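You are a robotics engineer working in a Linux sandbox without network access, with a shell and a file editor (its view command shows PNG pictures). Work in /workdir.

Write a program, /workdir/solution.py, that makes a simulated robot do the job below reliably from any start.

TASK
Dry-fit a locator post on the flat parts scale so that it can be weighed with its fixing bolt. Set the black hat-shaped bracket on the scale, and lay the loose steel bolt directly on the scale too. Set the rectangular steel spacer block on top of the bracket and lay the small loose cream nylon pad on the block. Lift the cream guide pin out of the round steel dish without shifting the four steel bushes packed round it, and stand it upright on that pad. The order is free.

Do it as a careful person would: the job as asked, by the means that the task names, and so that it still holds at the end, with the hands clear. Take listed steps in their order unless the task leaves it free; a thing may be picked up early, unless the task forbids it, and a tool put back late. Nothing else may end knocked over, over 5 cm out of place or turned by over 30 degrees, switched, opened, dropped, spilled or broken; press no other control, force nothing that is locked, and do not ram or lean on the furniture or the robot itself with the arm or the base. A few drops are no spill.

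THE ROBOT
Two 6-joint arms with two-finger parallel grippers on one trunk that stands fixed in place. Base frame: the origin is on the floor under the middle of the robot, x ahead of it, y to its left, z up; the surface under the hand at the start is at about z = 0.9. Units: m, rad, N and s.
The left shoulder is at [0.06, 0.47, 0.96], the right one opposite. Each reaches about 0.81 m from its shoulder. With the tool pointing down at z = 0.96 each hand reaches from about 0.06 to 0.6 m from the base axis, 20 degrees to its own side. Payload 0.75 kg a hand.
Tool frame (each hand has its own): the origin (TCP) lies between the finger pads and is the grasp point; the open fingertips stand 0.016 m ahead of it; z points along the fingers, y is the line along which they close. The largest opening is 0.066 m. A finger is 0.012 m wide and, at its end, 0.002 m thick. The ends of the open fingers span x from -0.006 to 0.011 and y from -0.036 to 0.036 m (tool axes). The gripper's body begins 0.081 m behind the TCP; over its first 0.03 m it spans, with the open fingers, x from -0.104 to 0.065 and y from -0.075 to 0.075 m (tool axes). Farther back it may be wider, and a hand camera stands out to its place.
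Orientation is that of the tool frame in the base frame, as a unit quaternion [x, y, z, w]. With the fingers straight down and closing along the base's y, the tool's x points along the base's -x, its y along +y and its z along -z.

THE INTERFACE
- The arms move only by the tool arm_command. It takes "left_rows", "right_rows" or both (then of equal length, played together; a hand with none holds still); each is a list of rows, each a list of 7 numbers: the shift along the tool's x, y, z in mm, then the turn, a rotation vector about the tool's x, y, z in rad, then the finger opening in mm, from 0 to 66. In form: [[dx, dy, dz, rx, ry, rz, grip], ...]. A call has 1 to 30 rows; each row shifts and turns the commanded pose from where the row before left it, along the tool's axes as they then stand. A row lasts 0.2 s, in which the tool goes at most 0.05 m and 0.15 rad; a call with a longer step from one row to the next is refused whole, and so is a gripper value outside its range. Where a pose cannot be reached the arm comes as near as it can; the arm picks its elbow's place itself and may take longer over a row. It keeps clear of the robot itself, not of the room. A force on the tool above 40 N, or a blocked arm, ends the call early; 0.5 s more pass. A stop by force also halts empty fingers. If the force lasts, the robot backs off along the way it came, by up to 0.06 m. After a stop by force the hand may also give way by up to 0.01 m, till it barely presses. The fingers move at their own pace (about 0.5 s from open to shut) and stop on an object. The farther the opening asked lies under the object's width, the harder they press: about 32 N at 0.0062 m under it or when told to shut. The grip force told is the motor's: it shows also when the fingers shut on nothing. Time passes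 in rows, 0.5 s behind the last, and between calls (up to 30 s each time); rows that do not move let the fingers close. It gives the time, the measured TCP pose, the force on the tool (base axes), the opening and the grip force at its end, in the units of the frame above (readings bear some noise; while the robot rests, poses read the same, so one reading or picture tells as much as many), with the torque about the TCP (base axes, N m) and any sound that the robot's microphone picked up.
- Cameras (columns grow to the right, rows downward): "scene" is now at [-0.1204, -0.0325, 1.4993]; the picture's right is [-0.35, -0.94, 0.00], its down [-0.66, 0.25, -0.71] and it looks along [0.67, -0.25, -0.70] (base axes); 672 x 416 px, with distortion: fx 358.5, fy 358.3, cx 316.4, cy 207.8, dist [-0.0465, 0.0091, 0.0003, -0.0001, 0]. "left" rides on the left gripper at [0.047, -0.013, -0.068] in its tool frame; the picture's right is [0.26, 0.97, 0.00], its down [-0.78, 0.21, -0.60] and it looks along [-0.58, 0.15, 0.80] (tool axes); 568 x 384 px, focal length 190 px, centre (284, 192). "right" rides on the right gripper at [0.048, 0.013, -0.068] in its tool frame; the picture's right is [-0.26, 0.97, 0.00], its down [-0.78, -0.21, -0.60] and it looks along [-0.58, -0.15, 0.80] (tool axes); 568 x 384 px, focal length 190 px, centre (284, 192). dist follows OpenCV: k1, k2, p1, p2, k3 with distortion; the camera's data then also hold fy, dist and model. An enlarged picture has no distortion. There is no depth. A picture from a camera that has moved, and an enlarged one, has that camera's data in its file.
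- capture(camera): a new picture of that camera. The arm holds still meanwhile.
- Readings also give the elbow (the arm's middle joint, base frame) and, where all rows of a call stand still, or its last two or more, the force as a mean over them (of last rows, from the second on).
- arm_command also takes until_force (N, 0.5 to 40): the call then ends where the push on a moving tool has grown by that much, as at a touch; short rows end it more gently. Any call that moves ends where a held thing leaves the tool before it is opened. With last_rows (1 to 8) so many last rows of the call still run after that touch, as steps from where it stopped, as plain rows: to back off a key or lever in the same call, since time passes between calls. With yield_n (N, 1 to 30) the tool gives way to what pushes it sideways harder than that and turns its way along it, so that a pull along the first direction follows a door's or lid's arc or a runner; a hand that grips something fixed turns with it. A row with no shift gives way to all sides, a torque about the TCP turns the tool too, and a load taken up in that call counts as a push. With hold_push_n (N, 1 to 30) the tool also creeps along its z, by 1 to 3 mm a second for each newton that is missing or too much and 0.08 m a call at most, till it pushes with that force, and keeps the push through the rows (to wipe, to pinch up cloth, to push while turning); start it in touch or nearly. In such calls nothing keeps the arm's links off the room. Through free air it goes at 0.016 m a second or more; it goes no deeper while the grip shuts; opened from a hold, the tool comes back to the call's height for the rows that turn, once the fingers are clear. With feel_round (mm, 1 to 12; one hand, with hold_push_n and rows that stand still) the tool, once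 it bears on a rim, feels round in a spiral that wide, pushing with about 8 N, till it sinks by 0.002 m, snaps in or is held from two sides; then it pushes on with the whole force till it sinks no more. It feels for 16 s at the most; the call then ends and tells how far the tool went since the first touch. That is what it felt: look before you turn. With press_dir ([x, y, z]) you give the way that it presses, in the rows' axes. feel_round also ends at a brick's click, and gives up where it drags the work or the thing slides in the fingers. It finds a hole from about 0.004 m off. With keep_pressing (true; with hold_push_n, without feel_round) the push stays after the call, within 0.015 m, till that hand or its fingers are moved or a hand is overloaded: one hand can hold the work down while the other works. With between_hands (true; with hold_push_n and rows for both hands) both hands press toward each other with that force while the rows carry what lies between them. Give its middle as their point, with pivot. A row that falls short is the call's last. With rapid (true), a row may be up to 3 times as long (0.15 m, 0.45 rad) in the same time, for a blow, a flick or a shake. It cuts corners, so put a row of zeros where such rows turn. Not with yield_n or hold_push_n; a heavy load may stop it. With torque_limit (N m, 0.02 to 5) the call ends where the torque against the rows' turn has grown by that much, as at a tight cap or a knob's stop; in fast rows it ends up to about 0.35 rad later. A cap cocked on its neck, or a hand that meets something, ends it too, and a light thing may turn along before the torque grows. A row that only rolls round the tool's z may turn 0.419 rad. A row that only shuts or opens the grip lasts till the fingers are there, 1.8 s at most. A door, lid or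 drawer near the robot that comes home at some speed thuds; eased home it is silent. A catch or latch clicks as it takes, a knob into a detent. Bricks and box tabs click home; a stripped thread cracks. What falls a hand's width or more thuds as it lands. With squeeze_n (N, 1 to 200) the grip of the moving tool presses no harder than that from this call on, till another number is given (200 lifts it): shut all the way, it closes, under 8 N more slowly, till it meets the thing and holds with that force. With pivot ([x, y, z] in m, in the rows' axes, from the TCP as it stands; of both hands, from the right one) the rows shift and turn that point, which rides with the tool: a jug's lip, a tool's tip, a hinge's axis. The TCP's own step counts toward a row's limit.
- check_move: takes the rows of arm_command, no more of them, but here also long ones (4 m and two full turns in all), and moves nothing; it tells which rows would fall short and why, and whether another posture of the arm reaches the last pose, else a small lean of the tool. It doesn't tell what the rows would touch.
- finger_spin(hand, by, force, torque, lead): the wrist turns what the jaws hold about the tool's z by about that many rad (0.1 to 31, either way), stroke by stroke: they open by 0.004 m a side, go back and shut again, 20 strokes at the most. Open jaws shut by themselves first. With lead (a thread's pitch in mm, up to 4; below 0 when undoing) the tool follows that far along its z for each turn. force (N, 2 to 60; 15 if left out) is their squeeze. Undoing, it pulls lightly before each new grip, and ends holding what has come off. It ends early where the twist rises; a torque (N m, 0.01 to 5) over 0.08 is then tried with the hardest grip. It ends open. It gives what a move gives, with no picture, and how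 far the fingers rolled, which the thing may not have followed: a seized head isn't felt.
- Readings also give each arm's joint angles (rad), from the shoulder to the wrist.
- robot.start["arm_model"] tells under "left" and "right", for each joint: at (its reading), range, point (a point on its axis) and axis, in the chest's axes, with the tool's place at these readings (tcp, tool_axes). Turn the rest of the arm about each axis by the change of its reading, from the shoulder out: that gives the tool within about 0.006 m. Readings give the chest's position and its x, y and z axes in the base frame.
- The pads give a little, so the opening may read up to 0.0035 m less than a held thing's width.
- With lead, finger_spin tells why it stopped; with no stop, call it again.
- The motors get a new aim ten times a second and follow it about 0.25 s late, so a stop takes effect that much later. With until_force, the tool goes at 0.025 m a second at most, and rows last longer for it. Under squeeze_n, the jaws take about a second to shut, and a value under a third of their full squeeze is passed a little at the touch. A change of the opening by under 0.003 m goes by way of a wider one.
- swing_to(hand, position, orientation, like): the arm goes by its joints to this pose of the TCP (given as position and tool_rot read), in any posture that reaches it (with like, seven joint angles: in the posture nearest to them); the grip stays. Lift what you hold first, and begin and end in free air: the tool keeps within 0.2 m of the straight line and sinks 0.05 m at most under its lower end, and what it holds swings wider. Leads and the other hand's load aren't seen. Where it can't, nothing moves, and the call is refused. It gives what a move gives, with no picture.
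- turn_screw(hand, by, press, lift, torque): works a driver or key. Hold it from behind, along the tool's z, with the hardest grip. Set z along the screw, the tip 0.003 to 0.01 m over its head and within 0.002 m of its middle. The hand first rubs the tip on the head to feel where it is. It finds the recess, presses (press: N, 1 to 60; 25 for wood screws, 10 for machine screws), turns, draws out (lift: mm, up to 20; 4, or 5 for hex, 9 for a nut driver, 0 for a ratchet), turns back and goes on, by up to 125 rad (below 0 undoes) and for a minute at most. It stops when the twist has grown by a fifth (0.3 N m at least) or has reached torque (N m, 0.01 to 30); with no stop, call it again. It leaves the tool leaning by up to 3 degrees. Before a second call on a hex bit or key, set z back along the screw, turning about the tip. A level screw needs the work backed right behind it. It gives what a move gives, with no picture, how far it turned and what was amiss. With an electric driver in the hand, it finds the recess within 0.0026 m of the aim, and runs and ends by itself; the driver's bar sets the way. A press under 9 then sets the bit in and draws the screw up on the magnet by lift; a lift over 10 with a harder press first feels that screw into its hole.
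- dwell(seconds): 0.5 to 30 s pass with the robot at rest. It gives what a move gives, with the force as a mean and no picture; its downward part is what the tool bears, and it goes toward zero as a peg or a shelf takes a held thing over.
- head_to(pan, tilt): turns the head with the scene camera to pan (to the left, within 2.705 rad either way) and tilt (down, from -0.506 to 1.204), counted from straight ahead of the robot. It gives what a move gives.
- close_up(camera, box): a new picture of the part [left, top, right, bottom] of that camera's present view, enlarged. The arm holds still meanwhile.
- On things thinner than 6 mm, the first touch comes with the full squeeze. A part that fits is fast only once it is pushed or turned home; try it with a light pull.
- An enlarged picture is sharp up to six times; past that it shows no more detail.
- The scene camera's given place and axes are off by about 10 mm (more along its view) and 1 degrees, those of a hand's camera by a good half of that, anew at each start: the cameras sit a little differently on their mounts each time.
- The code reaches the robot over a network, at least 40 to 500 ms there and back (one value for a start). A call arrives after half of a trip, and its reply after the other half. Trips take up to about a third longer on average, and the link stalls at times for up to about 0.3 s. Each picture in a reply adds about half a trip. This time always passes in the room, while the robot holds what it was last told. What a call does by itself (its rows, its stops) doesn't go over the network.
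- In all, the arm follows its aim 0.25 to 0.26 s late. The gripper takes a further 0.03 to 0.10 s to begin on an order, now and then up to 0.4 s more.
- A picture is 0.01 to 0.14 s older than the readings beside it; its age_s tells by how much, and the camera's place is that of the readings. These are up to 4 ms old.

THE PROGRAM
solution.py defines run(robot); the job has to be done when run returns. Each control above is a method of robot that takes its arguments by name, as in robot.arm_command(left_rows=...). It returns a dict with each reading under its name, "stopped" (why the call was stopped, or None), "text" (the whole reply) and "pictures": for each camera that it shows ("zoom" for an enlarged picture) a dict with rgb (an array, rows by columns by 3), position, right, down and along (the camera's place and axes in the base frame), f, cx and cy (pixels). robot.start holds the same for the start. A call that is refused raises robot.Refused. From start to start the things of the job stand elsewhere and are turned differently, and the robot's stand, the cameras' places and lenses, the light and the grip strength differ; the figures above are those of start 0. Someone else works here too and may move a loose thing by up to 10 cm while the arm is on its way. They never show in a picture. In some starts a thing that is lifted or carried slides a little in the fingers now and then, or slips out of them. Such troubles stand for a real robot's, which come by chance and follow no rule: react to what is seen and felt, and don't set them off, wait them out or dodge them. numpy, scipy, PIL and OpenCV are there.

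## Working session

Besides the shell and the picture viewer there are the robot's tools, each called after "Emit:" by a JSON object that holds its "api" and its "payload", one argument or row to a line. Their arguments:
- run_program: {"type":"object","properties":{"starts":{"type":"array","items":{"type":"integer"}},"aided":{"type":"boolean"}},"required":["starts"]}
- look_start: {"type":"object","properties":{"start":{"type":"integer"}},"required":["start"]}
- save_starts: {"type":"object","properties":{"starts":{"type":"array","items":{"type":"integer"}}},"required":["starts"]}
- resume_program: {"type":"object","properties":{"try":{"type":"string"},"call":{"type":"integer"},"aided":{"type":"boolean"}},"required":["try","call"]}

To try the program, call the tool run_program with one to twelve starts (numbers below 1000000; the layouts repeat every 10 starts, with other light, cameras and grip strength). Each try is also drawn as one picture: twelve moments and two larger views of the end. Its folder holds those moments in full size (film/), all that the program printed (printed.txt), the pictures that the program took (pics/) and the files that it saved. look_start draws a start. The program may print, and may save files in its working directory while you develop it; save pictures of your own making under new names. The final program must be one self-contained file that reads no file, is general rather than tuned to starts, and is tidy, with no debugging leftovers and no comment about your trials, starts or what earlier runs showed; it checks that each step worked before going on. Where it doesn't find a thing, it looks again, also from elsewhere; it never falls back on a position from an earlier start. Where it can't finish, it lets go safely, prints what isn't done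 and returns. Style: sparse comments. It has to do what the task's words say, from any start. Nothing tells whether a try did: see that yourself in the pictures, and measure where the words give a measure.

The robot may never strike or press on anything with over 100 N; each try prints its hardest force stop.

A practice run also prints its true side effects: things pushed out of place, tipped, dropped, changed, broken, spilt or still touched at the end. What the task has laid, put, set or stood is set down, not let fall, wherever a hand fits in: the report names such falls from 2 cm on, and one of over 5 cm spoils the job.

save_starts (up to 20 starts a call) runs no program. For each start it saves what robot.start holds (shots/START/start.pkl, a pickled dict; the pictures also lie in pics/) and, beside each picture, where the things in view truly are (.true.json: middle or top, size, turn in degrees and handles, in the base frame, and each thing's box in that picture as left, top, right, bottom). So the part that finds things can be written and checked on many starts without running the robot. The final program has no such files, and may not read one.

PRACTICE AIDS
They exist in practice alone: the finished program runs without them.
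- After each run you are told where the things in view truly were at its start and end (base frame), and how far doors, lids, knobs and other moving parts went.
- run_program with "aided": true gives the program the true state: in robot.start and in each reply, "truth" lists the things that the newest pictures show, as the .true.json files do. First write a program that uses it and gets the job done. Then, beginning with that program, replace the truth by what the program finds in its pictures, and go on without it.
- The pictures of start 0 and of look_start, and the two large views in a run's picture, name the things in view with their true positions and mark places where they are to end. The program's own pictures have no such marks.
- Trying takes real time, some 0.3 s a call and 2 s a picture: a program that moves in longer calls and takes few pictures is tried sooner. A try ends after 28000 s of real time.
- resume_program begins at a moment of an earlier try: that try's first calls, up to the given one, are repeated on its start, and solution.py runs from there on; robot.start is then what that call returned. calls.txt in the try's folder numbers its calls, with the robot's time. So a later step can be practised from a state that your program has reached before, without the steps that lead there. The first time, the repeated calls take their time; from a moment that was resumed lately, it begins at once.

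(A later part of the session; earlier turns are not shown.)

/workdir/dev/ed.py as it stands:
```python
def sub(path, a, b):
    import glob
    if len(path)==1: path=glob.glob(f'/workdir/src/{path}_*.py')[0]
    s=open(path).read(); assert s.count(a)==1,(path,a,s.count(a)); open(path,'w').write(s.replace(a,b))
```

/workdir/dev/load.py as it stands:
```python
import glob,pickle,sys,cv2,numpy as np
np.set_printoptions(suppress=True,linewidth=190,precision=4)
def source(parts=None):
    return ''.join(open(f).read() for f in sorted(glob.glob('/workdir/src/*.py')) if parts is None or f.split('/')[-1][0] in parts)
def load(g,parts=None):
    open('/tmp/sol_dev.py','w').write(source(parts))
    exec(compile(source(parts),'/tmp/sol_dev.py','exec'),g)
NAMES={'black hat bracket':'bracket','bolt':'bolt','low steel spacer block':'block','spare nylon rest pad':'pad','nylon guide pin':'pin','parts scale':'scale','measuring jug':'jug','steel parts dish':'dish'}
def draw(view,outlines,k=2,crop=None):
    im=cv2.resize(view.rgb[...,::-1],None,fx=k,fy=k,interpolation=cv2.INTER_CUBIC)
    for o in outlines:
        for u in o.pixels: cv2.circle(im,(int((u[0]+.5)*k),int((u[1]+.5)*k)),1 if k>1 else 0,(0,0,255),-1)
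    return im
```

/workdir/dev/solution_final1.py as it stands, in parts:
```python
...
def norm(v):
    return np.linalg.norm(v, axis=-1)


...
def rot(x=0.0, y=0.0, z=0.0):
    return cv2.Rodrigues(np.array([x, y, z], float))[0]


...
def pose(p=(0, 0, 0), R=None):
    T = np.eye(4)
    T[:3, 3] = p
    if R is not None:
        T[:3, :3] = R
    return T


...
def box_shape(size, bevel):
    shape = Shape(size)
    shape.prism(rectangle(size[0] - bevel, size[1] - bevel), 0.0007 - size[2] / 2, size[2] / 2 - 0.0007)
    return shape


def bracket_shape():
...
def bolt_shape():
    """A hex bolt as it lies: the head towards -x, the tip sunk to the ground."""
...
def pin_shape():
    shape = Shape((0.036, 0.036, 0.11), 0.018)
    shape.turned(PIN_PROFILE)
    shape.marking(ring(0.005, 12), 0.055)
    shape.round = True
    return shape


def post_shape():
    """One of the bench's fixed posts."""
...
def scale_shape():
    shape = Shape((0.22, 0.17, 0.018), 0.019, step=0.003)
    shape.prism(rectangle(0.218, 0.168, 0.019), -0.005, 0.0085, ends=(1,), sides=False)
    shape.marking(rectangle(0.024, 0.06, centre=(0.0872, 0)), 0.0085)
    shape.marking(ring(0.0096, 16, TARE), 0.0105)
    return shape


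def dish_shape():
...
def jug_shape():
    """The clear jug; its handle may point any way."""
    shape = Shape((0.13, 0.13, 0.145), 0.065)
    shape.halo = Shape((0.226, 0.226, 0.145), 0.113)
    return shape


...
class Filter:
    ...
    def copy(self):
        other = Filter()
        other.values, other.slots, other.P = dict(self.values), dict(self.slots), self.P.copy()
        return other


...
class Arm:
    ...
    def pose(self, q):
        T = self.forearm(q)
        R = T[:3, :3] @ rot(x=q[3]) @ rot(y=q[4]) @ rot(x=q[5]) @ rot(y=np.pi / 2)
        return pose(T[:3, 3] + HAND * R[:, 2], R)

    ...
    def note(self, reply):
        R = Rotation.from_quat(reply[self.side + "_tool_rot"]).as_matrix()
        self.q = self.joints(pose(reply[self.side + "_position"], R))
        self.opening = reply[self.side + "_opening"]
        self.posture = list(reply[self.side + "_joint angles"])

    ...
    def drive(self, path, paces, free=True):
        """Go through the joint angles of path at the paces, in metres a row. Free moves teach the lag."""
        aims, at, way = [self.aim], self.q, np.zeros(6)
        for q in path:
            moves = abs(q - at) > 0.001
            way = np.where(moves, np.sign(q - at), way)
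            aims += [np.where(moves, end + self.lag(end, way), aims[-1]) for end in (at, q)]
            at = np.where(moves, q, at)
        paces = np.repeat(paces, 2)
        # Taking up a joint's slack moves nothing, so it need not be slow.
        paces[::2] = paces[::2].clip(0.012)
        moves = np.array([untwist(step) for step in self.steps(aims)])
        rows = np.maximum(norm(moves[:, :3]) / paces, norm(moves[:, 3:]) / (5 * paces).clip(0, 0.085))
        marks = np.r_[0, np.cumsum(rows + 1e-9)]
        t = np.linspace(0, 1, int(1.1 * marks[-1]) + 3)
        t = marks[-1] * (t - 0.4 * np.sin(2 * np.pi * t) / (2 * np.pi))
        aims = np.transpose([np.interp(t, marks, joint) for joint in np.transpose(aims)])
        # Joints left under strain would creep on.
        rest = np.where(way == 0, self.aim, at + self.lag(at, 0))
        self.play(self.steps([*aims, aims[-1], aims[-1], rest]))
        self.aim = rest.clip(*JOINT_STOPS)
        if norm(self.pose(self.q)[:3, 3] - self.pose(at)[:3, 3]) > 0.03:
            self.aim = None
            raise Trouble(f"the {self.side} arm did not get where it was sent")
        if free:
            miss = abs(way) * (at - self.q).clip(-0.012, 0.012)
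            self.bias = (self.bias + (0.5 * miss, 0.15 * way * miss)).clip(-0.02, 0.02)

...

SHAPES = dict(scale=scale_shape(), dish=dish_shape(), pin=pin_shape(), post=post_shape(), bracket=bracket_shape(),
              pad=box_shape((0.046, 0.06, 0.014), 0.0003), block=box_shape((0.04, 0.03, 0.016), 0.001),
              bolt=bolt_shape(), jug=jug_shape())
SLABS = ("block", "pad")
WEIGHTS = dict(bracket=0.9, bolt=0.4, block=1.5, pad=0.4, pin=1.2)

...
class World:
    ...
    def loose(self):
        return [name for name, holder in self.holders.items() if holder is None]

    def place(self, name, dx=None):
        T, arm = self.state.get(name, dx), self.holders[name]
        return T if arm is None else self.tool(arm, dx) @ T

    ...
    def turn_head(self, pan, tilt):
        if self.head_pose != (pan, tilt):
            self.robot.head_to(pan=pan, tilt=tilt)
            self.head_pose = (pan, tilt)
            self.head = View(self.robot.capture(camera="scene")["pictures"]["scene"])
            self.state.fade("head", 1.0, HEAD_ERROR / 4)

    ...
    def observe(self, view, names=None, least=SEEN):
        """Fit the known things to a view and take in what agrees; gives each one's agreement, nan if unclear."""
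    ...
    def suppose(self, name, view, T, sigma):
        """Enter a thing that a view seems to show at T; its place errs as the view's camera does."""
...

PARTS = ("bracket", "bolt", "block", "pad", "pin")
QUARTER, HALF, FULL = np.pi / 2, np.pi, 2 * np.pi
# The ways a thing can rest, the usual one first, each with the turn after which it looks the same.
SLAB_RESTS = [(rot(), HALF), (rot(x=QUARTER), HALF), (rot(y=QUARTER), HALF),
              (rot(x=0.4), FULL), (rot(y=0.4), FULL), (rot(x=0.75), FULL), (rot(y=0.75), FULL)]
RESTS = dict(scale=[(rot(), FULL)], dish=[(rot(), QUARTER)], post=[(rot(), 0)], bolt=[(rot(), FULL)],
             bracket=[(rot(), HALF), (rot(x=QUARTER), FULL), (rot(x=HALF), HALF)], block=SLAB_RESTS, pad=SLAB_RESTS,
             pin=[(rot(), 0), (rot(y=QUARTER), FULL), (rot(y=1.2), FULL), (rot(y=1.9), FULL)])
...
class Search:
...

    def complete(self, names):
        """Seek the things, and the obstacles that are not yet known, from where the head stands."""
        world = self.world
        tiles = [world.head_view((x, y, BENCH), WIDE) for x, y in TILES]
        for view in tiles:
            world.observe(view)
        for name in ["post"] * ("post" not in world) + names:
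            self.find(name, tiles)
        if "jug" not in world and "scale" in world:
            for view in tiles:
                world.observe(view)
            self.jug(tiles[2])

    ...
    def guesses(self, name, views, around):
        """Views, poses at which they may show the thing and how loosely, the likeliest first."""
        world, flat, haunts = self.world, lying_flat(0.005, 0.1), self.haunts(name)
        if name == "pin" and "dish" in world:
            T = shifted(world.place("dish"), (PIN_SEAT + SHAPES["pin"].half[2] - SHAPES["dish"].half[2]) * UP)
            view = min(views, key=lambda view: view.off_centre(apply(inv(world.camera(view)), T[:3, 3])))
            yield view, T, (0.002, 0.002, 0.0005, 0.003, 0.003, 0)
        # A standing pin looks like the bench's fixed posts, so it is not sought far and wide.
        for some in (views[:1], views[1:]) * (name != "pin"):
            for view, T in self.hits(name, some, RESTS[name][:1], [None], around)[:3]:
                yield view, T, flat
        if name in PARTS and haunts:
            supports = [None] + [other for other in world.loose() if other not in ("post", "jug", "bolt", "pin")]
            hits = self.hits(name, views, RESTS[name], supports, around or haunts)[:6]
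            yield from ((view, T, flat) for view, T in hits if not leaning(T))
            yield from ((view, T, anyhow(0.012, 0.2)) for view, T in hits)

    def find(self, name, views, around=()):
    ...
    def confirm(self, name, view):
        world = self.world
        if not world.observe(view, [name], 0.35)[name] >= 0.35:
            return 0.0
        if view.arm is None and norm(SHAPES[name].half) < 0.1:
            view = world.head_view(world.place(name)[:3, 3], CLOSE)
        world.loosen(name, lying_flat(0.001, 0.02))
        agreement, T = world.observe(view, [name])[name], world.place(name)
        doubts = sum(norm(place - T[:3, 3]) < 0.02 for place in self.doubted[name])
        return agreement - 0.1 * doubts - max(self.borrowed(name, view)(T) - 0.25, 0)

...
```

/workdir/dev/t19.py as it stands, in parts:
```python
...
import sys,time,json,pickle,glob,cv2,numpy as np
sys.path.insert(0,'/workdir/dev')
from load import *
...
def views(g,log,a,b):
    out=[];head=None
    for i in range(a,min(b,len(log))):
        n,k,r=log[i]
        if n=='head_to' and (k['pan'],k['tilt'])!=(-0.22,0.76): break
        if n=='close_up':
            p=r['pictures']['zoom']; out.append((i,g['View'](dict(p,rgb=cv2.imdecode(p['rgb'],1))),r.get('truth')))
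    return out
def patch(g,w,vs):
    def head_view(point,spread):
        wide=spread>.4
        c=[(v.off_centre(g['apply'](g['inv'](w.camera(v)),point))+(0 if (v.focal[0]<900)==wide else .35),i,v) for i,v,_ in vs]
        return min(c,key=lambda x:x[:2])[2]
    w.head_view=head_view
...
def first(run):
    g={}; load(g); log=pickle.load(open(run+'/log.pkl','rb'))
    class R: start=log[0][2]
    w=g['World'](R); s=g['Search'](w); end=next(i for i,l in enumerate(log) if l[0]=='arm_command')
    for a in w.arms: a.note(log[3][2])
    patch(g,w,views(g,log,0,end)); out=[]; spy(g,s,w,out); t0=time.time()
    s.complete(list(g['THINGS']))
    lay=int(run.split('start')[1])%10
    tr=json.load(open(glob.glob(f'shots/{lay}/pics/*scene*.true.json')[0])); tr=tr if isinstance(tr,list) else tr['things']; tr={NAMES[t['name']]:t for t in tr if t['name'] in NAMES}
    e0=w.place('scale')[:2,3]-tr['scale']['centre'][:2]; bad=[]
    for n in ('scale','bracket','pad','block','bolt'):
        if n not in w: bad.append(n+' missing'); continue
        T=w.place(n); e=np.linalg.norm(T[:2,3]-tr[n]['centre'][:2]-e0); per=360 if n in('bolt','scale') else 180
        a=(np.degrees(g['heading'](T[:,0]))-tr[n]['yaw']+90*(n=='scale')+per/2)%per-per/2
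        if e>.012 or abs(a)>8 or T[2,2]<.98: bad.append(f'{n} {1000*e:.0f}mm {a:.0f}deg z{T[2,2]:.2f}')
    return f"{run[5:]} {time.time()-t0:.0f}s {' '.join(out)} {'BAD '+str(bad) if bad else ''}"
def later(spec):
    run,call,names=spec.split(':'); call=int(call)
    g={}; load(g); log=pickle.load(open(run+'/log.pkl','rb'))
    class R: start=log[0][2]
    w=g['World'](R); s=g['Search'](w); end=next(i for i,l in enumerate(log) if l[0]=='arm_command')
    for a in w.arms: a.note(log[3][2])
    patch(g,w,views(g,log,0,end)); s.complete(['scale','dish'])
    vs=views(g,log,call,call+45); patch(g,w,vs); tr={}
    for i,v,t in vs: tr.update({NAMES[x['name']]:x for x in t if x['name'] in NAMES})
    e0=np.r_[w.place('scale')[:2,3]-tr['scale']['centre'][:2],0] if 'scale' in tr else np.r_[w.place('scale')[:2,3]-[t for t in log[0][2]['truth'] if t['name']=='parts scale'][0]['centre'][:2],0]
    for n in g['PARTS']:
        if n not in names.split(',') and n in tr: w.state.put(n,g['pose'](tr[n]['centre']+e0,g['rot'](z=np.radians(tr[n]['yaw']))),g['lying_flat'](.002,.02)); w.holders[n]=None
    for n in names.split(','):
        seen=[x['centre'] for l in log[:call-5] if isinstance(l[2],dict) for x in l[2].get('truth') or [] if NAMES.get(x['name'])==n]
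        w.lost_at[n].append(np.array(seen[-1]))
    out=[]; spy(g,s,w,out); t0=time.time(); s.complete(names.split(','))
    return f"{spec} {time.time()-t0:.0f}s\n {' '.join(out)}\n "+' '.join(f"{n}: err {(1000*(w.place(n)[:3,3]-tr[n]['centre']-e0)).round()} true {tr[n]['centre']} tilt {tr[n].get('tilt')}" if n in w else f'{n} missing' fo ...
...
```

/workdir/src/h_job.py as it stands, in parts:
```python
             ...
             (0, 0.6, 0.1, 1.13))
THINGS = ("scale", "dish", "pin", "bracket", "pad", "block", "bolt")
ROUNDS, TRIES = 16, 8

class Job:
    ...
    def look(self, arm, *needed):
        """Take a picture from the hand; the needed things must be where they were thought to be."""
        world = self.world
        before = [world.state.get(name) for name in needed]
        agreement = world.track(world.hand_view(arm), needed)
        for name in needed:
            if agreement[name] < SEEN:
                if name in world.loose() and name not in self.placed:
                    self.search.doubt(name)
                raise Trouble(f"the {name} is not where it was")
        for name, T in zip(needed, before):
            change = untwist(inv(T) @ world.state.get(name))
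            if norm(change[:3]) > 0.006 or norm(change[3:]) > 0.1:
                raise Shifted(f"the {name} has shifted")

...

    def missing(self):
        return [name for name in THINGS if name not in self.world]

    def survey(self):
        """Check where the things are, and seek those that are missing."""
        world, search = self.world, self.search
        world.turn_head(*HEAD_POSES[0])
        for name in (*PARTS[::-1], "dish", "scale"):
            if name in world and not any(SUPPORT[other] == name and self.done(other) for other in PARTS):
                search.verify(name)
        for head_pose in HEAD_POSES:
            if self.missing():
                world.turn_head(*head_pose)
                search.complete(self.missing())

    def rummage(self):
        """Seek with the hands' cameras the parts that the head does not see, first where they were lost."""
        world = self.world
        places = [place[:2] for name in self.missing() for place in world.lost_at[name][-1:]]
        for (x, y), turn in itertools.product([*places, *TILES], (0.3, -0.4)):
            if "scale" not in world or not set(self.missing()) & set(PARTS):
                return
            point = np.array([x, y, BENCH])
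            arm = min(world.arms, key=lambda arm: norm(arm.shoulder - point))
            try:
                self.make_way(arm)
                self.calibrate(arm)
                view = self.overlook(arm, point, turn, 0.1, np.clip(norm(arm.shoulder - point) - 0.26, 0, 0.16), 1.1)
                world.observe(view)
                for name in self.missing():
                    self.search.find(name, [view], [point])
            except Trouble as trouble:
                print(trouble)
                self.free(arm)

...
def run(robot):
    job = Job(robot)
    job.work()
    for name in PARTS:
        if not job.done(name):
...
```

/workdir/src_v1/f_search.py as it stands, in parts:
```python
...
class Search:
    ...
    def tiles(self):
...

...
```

```bash
cd /workdir && cp dev/solution_final1.py solution.py; head -36 runs/018_start60/trace.txt | grep -v "^\[[0-9]*\] see head $" | cut -c1-170; echo ...; awk -F'[][]' '$2>=84 && $2<=119' runs/018_start60/trace.txt | grep -v "see head" | cut -c1-200; grep "plan pad" runs/016_start40/trace.txt runs/016_start50/trace.txt runs/013_start20/trace.txt | cut -c1-170
```

```text
[7] see head  post 0.88
[8] see head  post 0.68
[8] see head  post 0.52
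[9] see head  post 0.54
[9] see head  post 0.53
[10] see head  post 0.38
[10] see head  post 0.72
[11] see head  post 0.85
[11] see head  scale 0.85
[11] see head  scale 0.85
[11] see head  scale 0.66
[11] see head  scale 0.66
[11] see head  dish 0.76
[11] see head  dish 0.76
[11] see head  pin 0.89[ 3.5 -2.3  0. ]
[12] see head  pin 0.93[ 3.8 -2.2 -0. ]
[12] see head  bracket 0.85[-1.3 -0.7 -0. ]
[13] see head  bracket 0.87[-0.8 -1.2 -0. ]
[13] see head  pad 0.66[-0.5 -3.4  0. ]
[14] see head  pad 0.93[-0.7 -3.4 -0. ]
[14] see head  block 0.72[-0.1 -1.8  0. ]
[15] see head  block 0.77[-0.1 -2.1 -0. ]
[15] see head  bolt 0.53[-2.6 -0.  -0.5]
[16] see head  bolt 0.91[-2.8  0.2 -0.5]
[16] see head  bolt 0.48[-8.3  0.2 -0.5]
[17] see head  bolt 0.55[-7.9 -0.1 -0.5]
[17] see head  scale 0.85 dish 0.89 pin 0.91[ 3.9 -2.  -0. ] bracket 0.87[-0.7 -0.7 -0. ] pad 0.67[-0.5 -3.1 -0. ] block 0.73[ 0.  -1.7 -0. ] bolt 0.52[-2.9  0.1 -0.5]
[17] see head  post 0.78 scale 0.84 dish 0.89 pin 0.89[ 3.9 -2.  -0. ] pad 0.57[-0.4 -3.1 -0. ] block 0.69[ 0.1 -1.7 -0. ]
[17] see head  scale 1.00 bracket 0.86[-0.5 -0.5 -0. ] pad 0.70[-0.2 -3.  -0. ] block 0.66[ 0.3 -1.6 -0. ] bolt 0.51[-2.7  0.3 -0.5]
[17] plan bracket right cost 0.2 (0.1) w 0.044 [ 371.4 -287.4  925.9] pitch 22 yaw -252 -> [438.6 -60.6 944.1] pitch 22 yaw -1
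[18] drive right 365mm miss [-1.6  0.4 -0.7] q [ 4.1 -1.3  3.2 -1.1  0.5  1.3] F [-3.5 -1.9 -5.8]
[19] eye True [98.1 94.9] [ 3.6  0.4 -8.9  0.5 -0.6 -1.2]
[19] see right  scale 0.86 bracket 0.95[ 0.1 -3.1  0. ] pad 0.88[ 0.5 -5.7  0. ] block 0.76[ 1.  -4.3 -0. ] | tool moved [ 1.9 -8.1 -2.5][-2.2  0.5 -3.1]
...
[84] see right  scale 0.96 dish 0.97 pin 0.75[ 3.3 -6.2  0.1] bracket 0.91[-0.2 -5.7  0.1] block 0.90[ 0.7 -5.9  0.2] bolt 0.75[ 1.6 -6.2 -0.7] | tool moved [-0.6  0.1  0.3][-0.  -0.  -0.2]
[84] plan pad right cost 1.7 (1.7) w 0.046 [ 584.1 -265.4  917.2] pitch 46 yaw -258 -> [442.9 -70.1 973.4] pitch 46 yaw 83
[86] drive right 278mm miss [-2.2  9.  23.2] q [ 15.5 -33.8 -14.2   4.5  -4.3 -26. ] F [ 9.5  3.9 14.7]
[87] fingers (0.066,) 0.066 0.0
[88] see right  post 0.79 scale 0.67 dish 0.61 pin 0.87[ 3.1 -6.3  0.2] bracket 0.82[-0.4 -5.8  0.1] pad 0.95[-1.4 -7.  -0.1] | tool moved [-0.2  0.2  0.8][-0.1  0.1  0. ]
[89] TROUBLE the right arm stopped: stopped in row 13 (right hand): the force on the tool passed its limit at 40 N (the readings are from after the stop); the commanded pose is now the measured one
[89] drive right 73mm miss [ 1.9 -3.7 69.3] q [ -9.9 -76.8 -84.8  10.2  56.5 -21.8] F [-21.   -1.1  -5.9]
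[93] drive right 460mm miss [ 0.9 -1.1 -1.8] q [ 1.5 -0.2  6.9 -5.9 -6.9  1.5] F [2.7 2.5 1.1]
[98] plan pad right cost 1.6 (1.6) w 0.046 [ 583.6 -265.5  917.1] pitch 46 yaw -258 -> [442.6 -69.7 973.4] pitch 46 yaw 82
[100] drive right 476mm miss [-5.3 11.1 23.4] q [ 17.4 -32.8 -11.   16.1   7.2 -33.6] F [18.   5.6 16.4]
[101] fingers (0.066,) 0.066 0.0
[102] see right  post 0.77 scale 0.62 dish 0.64 pin 0.79[ 2.8 -5.9  0.2] bracket 0.78[-0.2 -5.2  0.2] pad 0.94[-1.5 -7.3 -0.1] | tool moved [ 0.  -0.1  0.2][-0.  0.  0.]
[103] TROUBLE the right arm stopped: stopped in row 8 (right hand): the force on the tool passed its limit at 40 N (the readings are from after the stop); the commanded pose is now the measured one
[103] drive right 74mm miss [ 1.8 -3.7 69. ] q [-11.7 -78.8 -76.6  17.4  53.  -37.9] F [-18.2  -1.2  -5.8]
[107] drive right 459mm miss [ 0.8 -0.5 -0.3] q [ 2.3  4.1 -1.5 -3.2  0.6  2. ] F [0.4 1.5 0.2]
[112] plan pad right cost 2.1 (2.1) w 0.046 [ 583.1 -263.6  918.5] pitch 32 yaw -258 -> [442.6 -67.6 975. ] pitch 32 yaw 82
[114] drive right 477mm miss [0.5 0.2 8.4] q [  1.4  -3.6 -22.8  -3.    9.9   6.4] F [-24.8  -3.3  -7. ]
[115] fingers (0.066,) 0.066 0.0
[116] see right  post 0.76 scale 0.69 dish 0.58 pin 0.82[ 2.6 -5.6  0.2] bracket 0.77[-0.  -4.9  0.3] pad 0.91[-1.4 -6.7 -0.2] | tool moved [ 0.3 -0.5 -0.1][-0.1 -0.2  0. ]
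[117] drive right 63mm miss [-0.1  0.  -0.3] q [ 0.5 -5.6 10.9 -1.  -9.5 -5. ] F [-4.8 -0.6 -2.4]
[118] see right  post 0.75 scale 0.70 dish 0.68 pin 0.84[ 2.7 -5.6  0.2] bracket 0.87[ 0.  -4.9  0.3] pad 0.09[ 35.6 -71.7  -0.2] | tool moved [-0.1  0.1  0.1][-0.1 -0.  -0. ]
[118] see right  post 0.75 scale 0.74 dish 0.69 pin 0.85[ 2.7 -5.6  0.2] bracket 0.84[ 0.1 -4.9  0.3] pad 0.93[-1.2 -6.4  0.1] | tool moved [-0.   0.2 -0.2][-0. -0. -0.]
[118] TROUBLE the pad has shifted
[118] plan pad right cost 1.0 (1.0) w 0.046 [ 546.9 -198.8  918. ] pitch 40 yaw -260 -> [442.7 -68.7 974.2] pitch 40 yaw 82
[119] drive right 77mm miss [-0.3 -0.9  1.7] q [-1.1 -8.   8.2 -0.7 -4.9 -4.5] F [-1.5 -0.2 -0.8]
runs/016_start40/trace.txt:[80] plan pad right cost 2.0 (2.0) w 0.06 [ 578.  -256.8  919.2] pitch 22 yaw 18 -> [418.9 -53.9 975.6] pitch 22 yaw 89
runs/016_start40/trace.txt:[92] plan pad right cost 0.0 (0.0) w 0.0589 [ 577.5 -257.1  960.7] pitch 22 yaw 18 -> [418.6 -53.9 976.9] pitch 22 yaw 89
runs/016_start50/trace.txt:[81] plan pad right cost 2.0 (2.0) w 0.06 [ 578.5 -256.4  919.2] pitch 22 yaw 18 -> [441.8 -66.8 975.5] pitch 22 yaw 89
runs/016_start50/trace.txt:[86] plan pad right cost 4.9 (4.9) w 0.046 [ 634.1 -256.8  917.3] pitch 46 yaw -46 -> [444.9 -69.5 973.5] pitch 46 yaw -244
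runs/016_start50/trace.txt:[96] plan pad right cost 0.0 (0.0) w 0.0451 [ 633.6 -254.8  956.8] pitch 46 yaw -46 -> [442.1 -82.4 971.8] pitch 45 yaw -268
runs/013_start20/trace.txt:[79] plan pad right cost 2.0 (2.0) w 0.06 [ 580.7 -260.6  919.2] pitch 22 yaw 18 -> [420.9 -57.2 975.6] pitch 22 yaw 89
runs/013_start20/trace.txt:[89] plan pad right cost 0.0 (0.0) w 0.0588 [ 581.6 -261.6  958.9] pitch 22 yaw 17 -> [420.1 -57.5 977.7] pitch 21 yaw 89
runs/013_start20/trace.txt:[103] plan pad right cost 1.6 (1.6) w 0.046 [ 584.6 -254.9  919.2] pitch 22 yaw 61 -> [419.  -57.1 975.6] pitch 22 yaw 84
runs/013_start20/trace.txt:[114] plan pad right cost 0.0 (0.0) w 0.0459 [ 584.5 -254.5  955.4] pitch 22 yaw 61 -> [418.9 -57.1 974.6] pitch 21 yaw 84
```

```bash
cd /workdir; cat > /tmp/d5.py <<'EOF'
import sys; runs=sys.argv[1:]; sys.argv=['x','a']
sys.path.insert(0,'/workdir/dev')
from t19 import *
def one(run):
    g={}; load(g); log=pickle.load(open(run+'/log.pkl','rb'))
    class R: start=log[0][2]
    w=g['World'](R); s=g['Search'](w); end=next(i for i,l in enumerate(log) if l[0]=='arm_command')
    for a in w.arms: a.note(log[3][2])
    patch(g,w,views(g,log,0,end)); tiles=[w.head_view((x,y,.9),.42) for x,y in g['TILES']]
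    for n in ('scale','dish','pin'): s.find(n,tiles)
    out=[]
    for v,T,sg in s.guesses('post',tiles,()):
        b=w.state; w.state=b.copy(); w.suppose('post',v,T,sg); a=w.observe(v,['post'],.2)['post']; P=w.place('post')
        if a>.3: out.append(f"{tiles.index(v)}:{P[0,3]:.2f},{P[1,3]:.2f}={a:.2f}")
        w.state=b; del w.holders['post']
    return run[5:].replace('_start',':')+' '+str([n for n in ('scale','dish','pin') if n not in w] or '')+' '.join(out)
from multiprocessing import Pool
with Pool(2) as p:
    for r in p.imap(one,runs): print(r,flush=True)
EOF
OMP_NUM_THREADS=1 timeout 560 python3 /tmp/d5.py runs/018_* runs/016_* runs/013_* runs/012_* runs/014_*; python3 - <<'EOF'
import re,glob,numpy as np
m=[]
for f in glob.glob('/workdir/runs/01[236]_*/trace.txt'):
    L=open(f).read().split('\n')
    for i,l in enumerate(L):
        r=re.search(r'drive \w+ (\d+)mm miss \[([^\]]*)\]',l)
        if r and 'TROUBLE' not in L[i-1]: m.append((round(np.linalg.norm(np.array(r[2].split(),float)),1),int(r[1]),f.split('/')[3][4:],l.split()[0]))
print(len(m),sorted(m)[::-1][:12])
EOF
```

```text
018:60 0:0.65,-0.34=0.88 0:0.68,-0.35=0.52 0:0.72,-0.36=0.35 2:0.65,-0.34=0.90 1:0.66,0.44=0.73 2:0.76,-0.42=0.30
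016:40 0:0.64,-0.36=0.92 0:0.59,-0.34=0.39 2:0.64,-0.36=0.90 1:0.65,0.42=0.87 1:0.71,0.46=0.39
016:41 0:0.71,-0.29=0.86 2:0.71,-0.29=0.74 1:0.70,0.49=0.79 2:0.78,-0.31=0.32
016:42 0:0.64,-0.34=0.84 0:0.59,-0.32=0.39 0:0.64,-0.38=0.35 2:0.64,-0.34=0.87 1:0.64,0.44=0.80 1:0.73,0.24=0.40
016:43 0:0.67,-0.29=0.73 0:0.63,-0.27=0.51 2:0.67,-0.29=0.75 1:0.77,0.29=0.36 1:0.75,0.29=0.33
016:44 0:0.65,-0.34=0.82 0:0.72,-0.37=0.35 2:0.65,-0.34=0.87 1:0.66,0.44=0.87 1:0.73,0.48=0.41
016:45 0:0.66,-0.32=0.86 2:0.66,-0.32=0.86 1:0.65,0.46=0.74 1:0.74,0.26=0.36
016:46 0:0.66,-0.34=0.87 0:0.75,-0.41=0.37 2:0.66,-0.33=0.87 1:0.67,0.44=0.87 1:0.74,0.48=0.37
016:47 0:0.65,-0.35=0.87 0:0.71,-0.38=0.34 2:0.65,-0.35=0.90 1:0.66,0.43=0.89 1:0.72,0.47=0.37
016:48 0:0.67,-0.33=0.89 0:0.77,-0.37=0.30 0:0.75,-0.41=0.36 2:0.67,-0.33=0.89 1:0.67,0.45=0.89
016:49 0:0.68,-0.32=0.88 0:0.74,-0.35=0.36 2:0.68,-0.32=0.89 1:0.67,0.45=0.80 2:0.79,-0.41=0.47
016:50 0:0.65,-0.32=0.86 0:0.72,-0.34=0.36 2:0.65,-0.32=0.86 1:0.65,0.46=0.67 1:0.82,0.36=0.34
016:51 0:0.72,-0.28=0.86 0:0.74,-0.29=0.55 0:0.78,-0.30=0.32 2:0.72,-0.28=0.89 1:0.71,0.50=0.77 2:0.79,-0.31=0.31
013:20 0:0.65,-0.35=0.87 0:0.72,-0.39=0.36 2:0.66,-0.35=0.88 1:0.67,0.42=0.86 1:0.74,0.47=0.40
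013:21 0:0.70,-0.29=0.87 0:0.73,-0.30=0.54 0:0.77,-0.31=0.30 2:0.70,-0.29=0.89 2:0.77,-0.31=0.32 1:0.77,0.32=0.38
013:22 0:0.67,-0.32=0.89 0:0.74,-0.34=0.33 0:0.71,-0.33=0.51 2:0.67,-0.32=0.86 1:0.65,0.46=0.79 2:0.73,-0.35=0.35
013:23 0:0.67,-0.29=0.75 0:0.78,-0.38=0.36 0:0.77,-0.36=0.34 2:0.67,-0.29=0.76 1:0.75,0.28=0.36 1:0.77,0.29=0.35
013:24 0:0.65,-0.32=0.88 0:0.77,-0.33=0.30 2:0.65,-0.32=0.77 1:0.65,0.46=0.78 1:0.77,0.26=0.32
013:25 0:0.67,-0.35=0.87 0:0.73,-0.38=0.37 2:0.67,-0.35=0.84 1:0.67,0.43=0.84 1:0.74,0.47=0.37
013:26 0:0.65,-0.33=0.87 0:0.72,-0.35=0.34 2:0.65,-0.32=0.85 1:0.65,0.46=0.78 1:0.74,0.25=0.31
013:27 0:0.66,-0.34=0.87 0:0.79,-0.35=0.32 0:0.73,-0.36=0.36 2:0.66,-0.34=0.86 1:0.66,0.44=0.85 1:0.73,0.48=0.42
013:28 0:0.67,-0.33=0.89 0:0.74,-0.36=0.36 2:0.67,-0.33=0.92 1:0.66,0.45=0.86 1:0.75,0.24=0.36
013:29 0:0.67,-0.31=0.88 0:0.78,-0.39=0.38 2:0.67,-0.31=0.89 1:0.65,0.47=0.80
012:11 0:0.70,-0.28=0.84 0:0.70,-0.25=0.34 2:0.70,-0.28=0.87 2:0.82,-0.28=0.33
012:12 0:0.65,-0.33=0.85 0:0.68,-0.38=0.38 1:0.66,0.44=0.76 2:0.65,-0.33=0.87 2:0.72,-0.36=0.33
012:5 0:0.65,-0.33=0.88 0:0.72,-0.36=0.32 2:0.65,-0.33=0.89 1:0.65,0.45=0.81 2:0.75,-0.41=0.30
012:7 0:0.66,-0.33=0.90 2:0.66,-0.33=0.86 1:0.67,0.45=0.83 1:0.74,0.49=0.47
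012:8 0:0.66,-0.34=0.89 0:0.61,-0.32=0.42 0:0.79,-0.43=0.40 2:0.66,-0.34=0.89 1:0.65,0.44=0.86 1:0.72,0.49=0.45
012:9 0:0.64,-0.34=0.88 0:0.70,-0.37=0.33 0:0.77,-0.44=0.37 2:0.64,-0.34=0.91 1:0.64,0.43=0.83 1:0.79,0.33=0.42
014:30 0:0.65,-0.34=0.90 0:0.72,-0.36=0.36 0:0.60,-0.32=0.33 2:0.65,-0.34=0.85 1:0.65,0.44=0.85 1:0.72,0.48=0.39
014:32 0:0.66,-0.33=0.87 2:0.66,-0.33=0.88 1:0.65,0.45=0.82 1:0.68,0.46=0.35
014:33 0:0.66,-0.29=0.75 2:0.66,-0.29=0.78 2:0.61,-0.28=0.36 1:0.78,0.29=0.38
014:34 0:0.65,-0.35=0.90 0:0.72,-0.38=0.35 0:0.75,-0.39=0.30 1:0.66,0.43=0.87 2:0.65,-0.35=0.89 1:0.73,0.47=0.41
014:35 0:0.66,-0.35=0.86 0:0.72,-0.38=0.33 0:0.68,-0.36=0.51 2:0.66,-0.35=0.89 1:0.66,0.44=0.80 1:0.73,0.47=0.35
014:37 0:0.67,-0.32=0.88 0:0.73,-0.35=0.34 2:0.67,-0.32=0.87 1:0.66,0.45=0.86 1:0.71,0.49=0.37
014:38 0:0.66,-0.33=0.87 0:0.61,-0.31=0.45 2:0.66,-0.33=0.87 1:0.66,0.45=0.82 1:0.72,0.48=0.36
014:39 0:0.65,-0.34=0.85 0:0.61,-0.32=0.44 0:0.70,-0.36=0.48 2:0.65,-0.34=0.86 1:0.65,0.44=0.72 1:0.80,0.37=0.46
1566 [(np.float64(10.5), 33, 'start27', '[25]'), (np.float64(9.2), 35, 'start51', '[17]'), (np.float64(8.5), 32, 'start45', '[113]'), (np.float64(8.4), 45, 'start47', '[17]'), (np.float64(8.3), 60, 'start40', '[17]'), (np.float64(8.1), 260, 'start23', '[49]'), (np.float64(8.1), 26, 'start28', '[109]'), (np.float64(7.8), 305, 'start48', '[48]'), (np.float64(7.8), 276, 'start11', '[121]'), (np.float64(7.7), 117, 'start48', '[106]'), (np.float64(7.6), 140, 'start47', '[110]'), (np.float64(7.5), 303, 'start28', '[72]')]
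```

```bash
cd /workdir && cat > /tmp/e1.py <<'EOF'
import sys
sys.path.insert(0,'dev')
from ed import sub
sub('e','''SHAPES = dict(scale=scale_shape(), dish=dish_shape(), pin=pin_shape(), post=post_shape(), bracket=bracket_shape(),
              pad=box_shape((0.046, 0.06, 0.014), 0.0003), block=box_shape((0.04, 0.03, 0.016), 0.001),
              bolt=bolt_shape(), jug=jug_shape())
SLABS = ("block", "pad")
''','''SLABS, POSTS = ("block", "pad"), ("post", "other post")
SHAPES = dict(scale=scale_shape(), dish=dish_shape(), pin=pin_shape(), bracket=bracket_shape(), bolt=bolt_shape(),
              pad=box_shape((0.046, 0.06, 0.014), 0.0003), block=box_shape((0.04, 0.03, 0.016), 0.001),
              jug=jug_shape(), **dict.fromkeys(POSTS, post_shape()))
''')
sub('f','''PARTS = ("bracket", "bolt", "block", "pad", "pin")
''','''PARTS = ("bracket", "bolt", "block", "pad", "pin")
SEARCH_ORDER = ("scale", "dish", "pin", *POSTS, "bracket", "pad", "block", "bolt")
''')
sub('f','''RESTS = dict(scale=[(rot(), FULL)], dish=[(rot(), QUARTER)], post=[(rot(), 0)], bolt=[(rot(), FULL)],
''','''RESTS = dict(scale=[(rot(), FULL)], dish=[(rot(), QUARTER)], bolt=[(rot(), FULL)], **dict.fromkeys(POSTS, [(rot(), 0)]),
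''')
sub('f','''    def complete(self, names):
        """Seek the things, and the obstacles that are not yet known, from where the head stands."""
''','''    def missing(self):
        return [name for name in SEARCH_ORDER if name not in self.world and name not in POSTS]

    def complete(self):
        """Seek the things and the obstacles that are not yet known, from where the head stands."""
''')
sub('f','''        for name in ["post"] * ("post" not in world) + names:
            self.find(name, tiles)
''','''        for name in SEARCH_ORDER if POSTS[0] not in world else self.missing():
            if name not in world:
                self.find(name, tiles)
''')
sub('f','''[other for other in world.loose() if other not in ("post", "jug", "bolt", "pin")]''','''[other for other in world.loose() if other in ("scale", "dish", "bracket", *SLABS)]''')
sub('f','''if view.arm is None and norm(SHAPES[name].half) < 0.1:''','''if view.arm is None and name in PARTS:''')
sub('h','''THINGS = ("scale", "dish", "pin", "bracket", "pad", "block", "bolt")
''','')
sub('h','''    def missing(self):
        return [name for name in THINGS if name not in self.world]

''','')
sub('h','''            if self.missing():
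                world.turn_head(*head_pose)
                search.complete(self.missing())
''','''            if search.missing():
                world.turn_head(*head_pose)
                search.complete()
''')
sub('h','''        world = self.world
        places = [place[:2] for name in self.missing() for''','''        world, search = self.world, self.search
        places = [place[:2] for name in search.missing() for''')
sub('h','not set(self.missing()) & set(PARTS)','not set(search.missing()) & set(PARTS)')
sub('h','''                for name in self.missing():
                    self.search.find(''','''                for name in search.missing():
                    search.find(''')
sub('d','self.pose(at)[:3, 3]) > 0.03:','self.pose(at)[:3, 3]) > 0.018:')
s=open('dev/t19.py').read()
s=s.replace("s.complete(list(g['THINGS']))","s.complete()").replace("s.complete(['scale','dish'])","[s.find(n,[w.head_view((x,y,.9),.42) for x,y in g['TILES']]) for n in ('scale','dish','post')]").replace("s.complete(names.split(','))","s.complete()")
s=s.replace("""    return f"{run[5:]} {time.time()-t0:.0f}s {' '.join(out)} ""","""    out=[f"{n[:5]}@{w.place(n)[0,3]:.2f},{w.place(n)[1,3]:.2f}" for n in ('post','other post','jug') if n in w]+[n+' missing' for n in s.missing()]
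    return f"{run[5:]} {time.time()-t0:.0f}s {' '.join(out)} """)
open('dev/t19.py','w').write(s)
EOF
python3 /tmp/e1.py; grep -n "post" src/*.py | cut -c1-150; awk 'length>120{print FILENAME": "FNR": "length}' src/*.py; OMP_NUM_THREADS=1 timeout 570 python3 dev/t19.py runs/018_* runs/016_* runs/013_* runs/012_* | cut -c1-200
```

```text
src/a_geometry.py:1:"""Dry-fit a locator post on the parts scale, and lay its bolt beside it.
src/a_geometry.py:246:def post_shape():
src/a_geometry.py:247:    """One of the bench's fixed posts."""
src/d_arm.py:62:        self.posture = list(reply[self.side + "_joint angles"])
src/d_arm.py:81:        self.call("swing_to", hand=self.side, position=T[:3, 3].tolist(), like=self.posture,
src/e_world.py:3:SLABS, POSTS = ("block", "pad"), ("post", "other post")
src/e_world.py:6:              jug=jug_shape(), **dict.fromkeys(POSTS, post_shape()))
src/f_search.py:101:        # A standing pin looks like the bench's fixed posts, so it is not sought far and wide.
018_start60 46s post@0.66,-0.34 other@0.66,0.44 jug@0.45,-0.60 
016_start40 47s post@0.64,-0.36 other@0.65,0.42 jug@0.43,-0.62 
016_start41 50s post@0.71,-0.29 other@0.70,0.49 jug@0.51,-0.56 
016_start42 42s post@0.64,-0.34 other@0.65,0.44 jug@0.43,-0.60 
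016_start43 52s post@0.67,-0.28 jug@0.46,-0.55 
016_start44 40s post@0.66,-0.34 other@0.66,0.44 jug@0.45,-0.60 
016_start45 56s post@0.66,-0.32 other@0.65,0.47 jug@0.46,-0.58 BAD ['bolt 2mm 11deg z1.00']
016_start46 41s post@0.67,-0.34 other@0.67,0.44 jug@0.46,-0.60 
016_start47 41s post@0.65,-0.35 other@0.66,0.43 jug@0.44,-0.60 
016_start48 41s post@0.67,-0.33 other@0.67,0.45 jug@0.47,-0.60 
016_start49 42s post@0.68,-0.33 other@0.67,0.45 jug@0.47,-0.59 
016_start50 42s post@0.65,-0.32 other@0.65,0.46 jug@0.45,-0.57 
016_start51 42s post@0.72,-0.28 other@0.71,0.49 jug@0.52,-0.55 
013_start20 37s post@0.66,-0.35 other@0.67,0.43 jug@0.45,-0.62 
013_start21 42s post@0.70,-0.29 jug@0.49,-0.55 
013_start22 41s post@0.67,-0.32 other@0.65,0.46 jug@0.47,-0.59 
013_start23 43s post@0.67,-0.29 jug@0.46,-0.55 
013_start24 42s post@0.65,-0.32 other@0.65,0.46 jug@0.45,-0.59 
```

```bash
cd /workdir && cat dev/build.sh && ls dev src && wc -l src/*.py solution.py
```

```text
#!/bin/bash
cd /workdir
case "$1" in final) cat src/*.py;; faults) cat src/*.py dev/hooks.py dev/faults.py;; *) cat src/*.py dev/hooks.py;; esac > solution.py
python3 -m py_compile solution.py && wc -l solution.py
dev:
build.sh
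e1.py
e2.py
e3.py
e4.py
e5.py
e6.py
ed.py
faults.py
fing.pkl
fingers.py
hooks.py
kin.pkl
lib0.py
load.py
loc.pkl
mont.py
replay.py
shape.pkl
shapes0.py
solution_013.py
solution_016.py
solution_final1.py
t1.py
t10.py
t11.py
t12.py
t13.py
t14.py
t15.py
t16.py
t17.py
t18.py
t19.py
t2.py
t3.py
t4.py
t5.py
t6.py
t7.py
t8.py
t9.py
v0.py

src:
a_geometry.py
b_vision.py
c_filter.py
d_arm.py
e_world.py
f_search.py
g_plan.py
h_job.py
   337 src/a_geometry.py
   273 src/b_vision.py
    54 src/c_filter.py
   147 src/d_arm.py
   217 src/e_world.py
   163 src/f_search.py
   230 src/g_plan.py
   285 src/h_job.py
  1705 solution.py
  3411 total
```

```bash
cd /workdir && dev/build.sh final && cp solution.py dev/solution_final2.py && diff dev/solution_final1.py dev/solution_final2.py
```

```text
1706 solution.py
802c802
<         if norm(self.pose(self.q)[:3, 3] - self.pose(at)[:3, 3]) > 0.03:
---
>         if norm(self.pose(self.q)[:3, 3] - self.pose(at)[:3, 3]) > 0.018:
814c814,815
< SHAPES = dict(scale=scale_shape(), dish=dish_shape(), pin=pin_shape(), post=post_shape(), bracket=bracket_shape(),
---
> SLABS, POSTS = ("block", "pad"), ("post", "other post")
> SHAPES = dict(scale=scale_shape(), dish=dish_shape(), pin=pin_shape(), bracket=bracket_shape(), bolt=bolt_shape(),
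816,817c817
<               bolt=bolt_shape(), jug=jug_shape())
< SLABS = ("block", "pad")
---
>               jug=jug_shape(), **dict.fromkeys(POSTS, post_shape()))
1031a1032
> SEARCH_ORDER = ("scale", "dish", "pin", *POSTS, "bracket", "pad", "block", "bolt")
1036c1037
< RESTS = dict(scale=[(rot(), FULL)], dish=[(rot(), QUARTER)], post=[(rot(), 0)], bolt=[(rot(), FULL)],
---
> RESTS = dict(scale=[(rot(), FULL)], dish=[(rot(), QUARTER)], bolt=[(rot(), FULL)], **dict.fromkeys(POSTS, [(rot(), 0)]),
1055,1056c1056,1060
<     def complete(self, names):
<         """Seek the things, and the obstacles that are not yet known, from where the head stands."""
---
>     def missing(self):
>         return [name for name in SEARCH_ORDER if name not in self.world and name not in POSTS]
> 
>     def complete(self):
>         """Seek the things and the obstacles that are not yet known, from where the head stands."""
1061,1062c1065,1067
<         for name in ["post"] * ("post" not in world) + names:
<             self.find(name, tiles)
---
>         for name in SEARCH_ORDER if POSTS[0] not in world else self.missing():
>             if name not in world:
>                 self.find(name, tiles)
1129c1134
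<             supports = [None] + [other for other in world.loose() if other not in ("post", "jug", "bolt", "pin")]
---
>             supports = [None] + [other for other in world.loose() if other in ("scale", "dish", "bracket", *SLABS)]
1157c1162
<         if view.arm is None and norm(SHAPES[name].half) < 0.1:
---
>         if view.arm is None and name in PARTS:
1426d1430
< THINGS = ("scale", "dish", "pin", "bracket", "pad", "block", "bolt")
1504,1506d1507
<     def missing(self):
<         return [name for name in THINGS if name not in self.world]
< 
1515c1516
<             if self.missing():
---
>             if search.missing():
1517c1518
<                 search.complete(self.missing())
---
>                 search.complete()
1521,1522c1522,1523
<         world = self.world
<         places = [place[:2] for name in self.missing() for place in world.lost_at[name][-1:]]
---
>         world, search = self.world, self.search
>         places = [place[:2] for name in search.missing() for place in world.lost_at[name][-1:]]
1524c1525
<             if "scale" not in world or not set(self.missing()) & set(PARTS):
---
>             if "scale" not in world or not set(search.missing()) & set(PARTS):
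1533,1534c1534,1535
<                 for name in self.missing():
<                     self.search.find(name, [view], [point])
---
>                 for name in search.missing():
>                     search.find(name, [view], [point])
```

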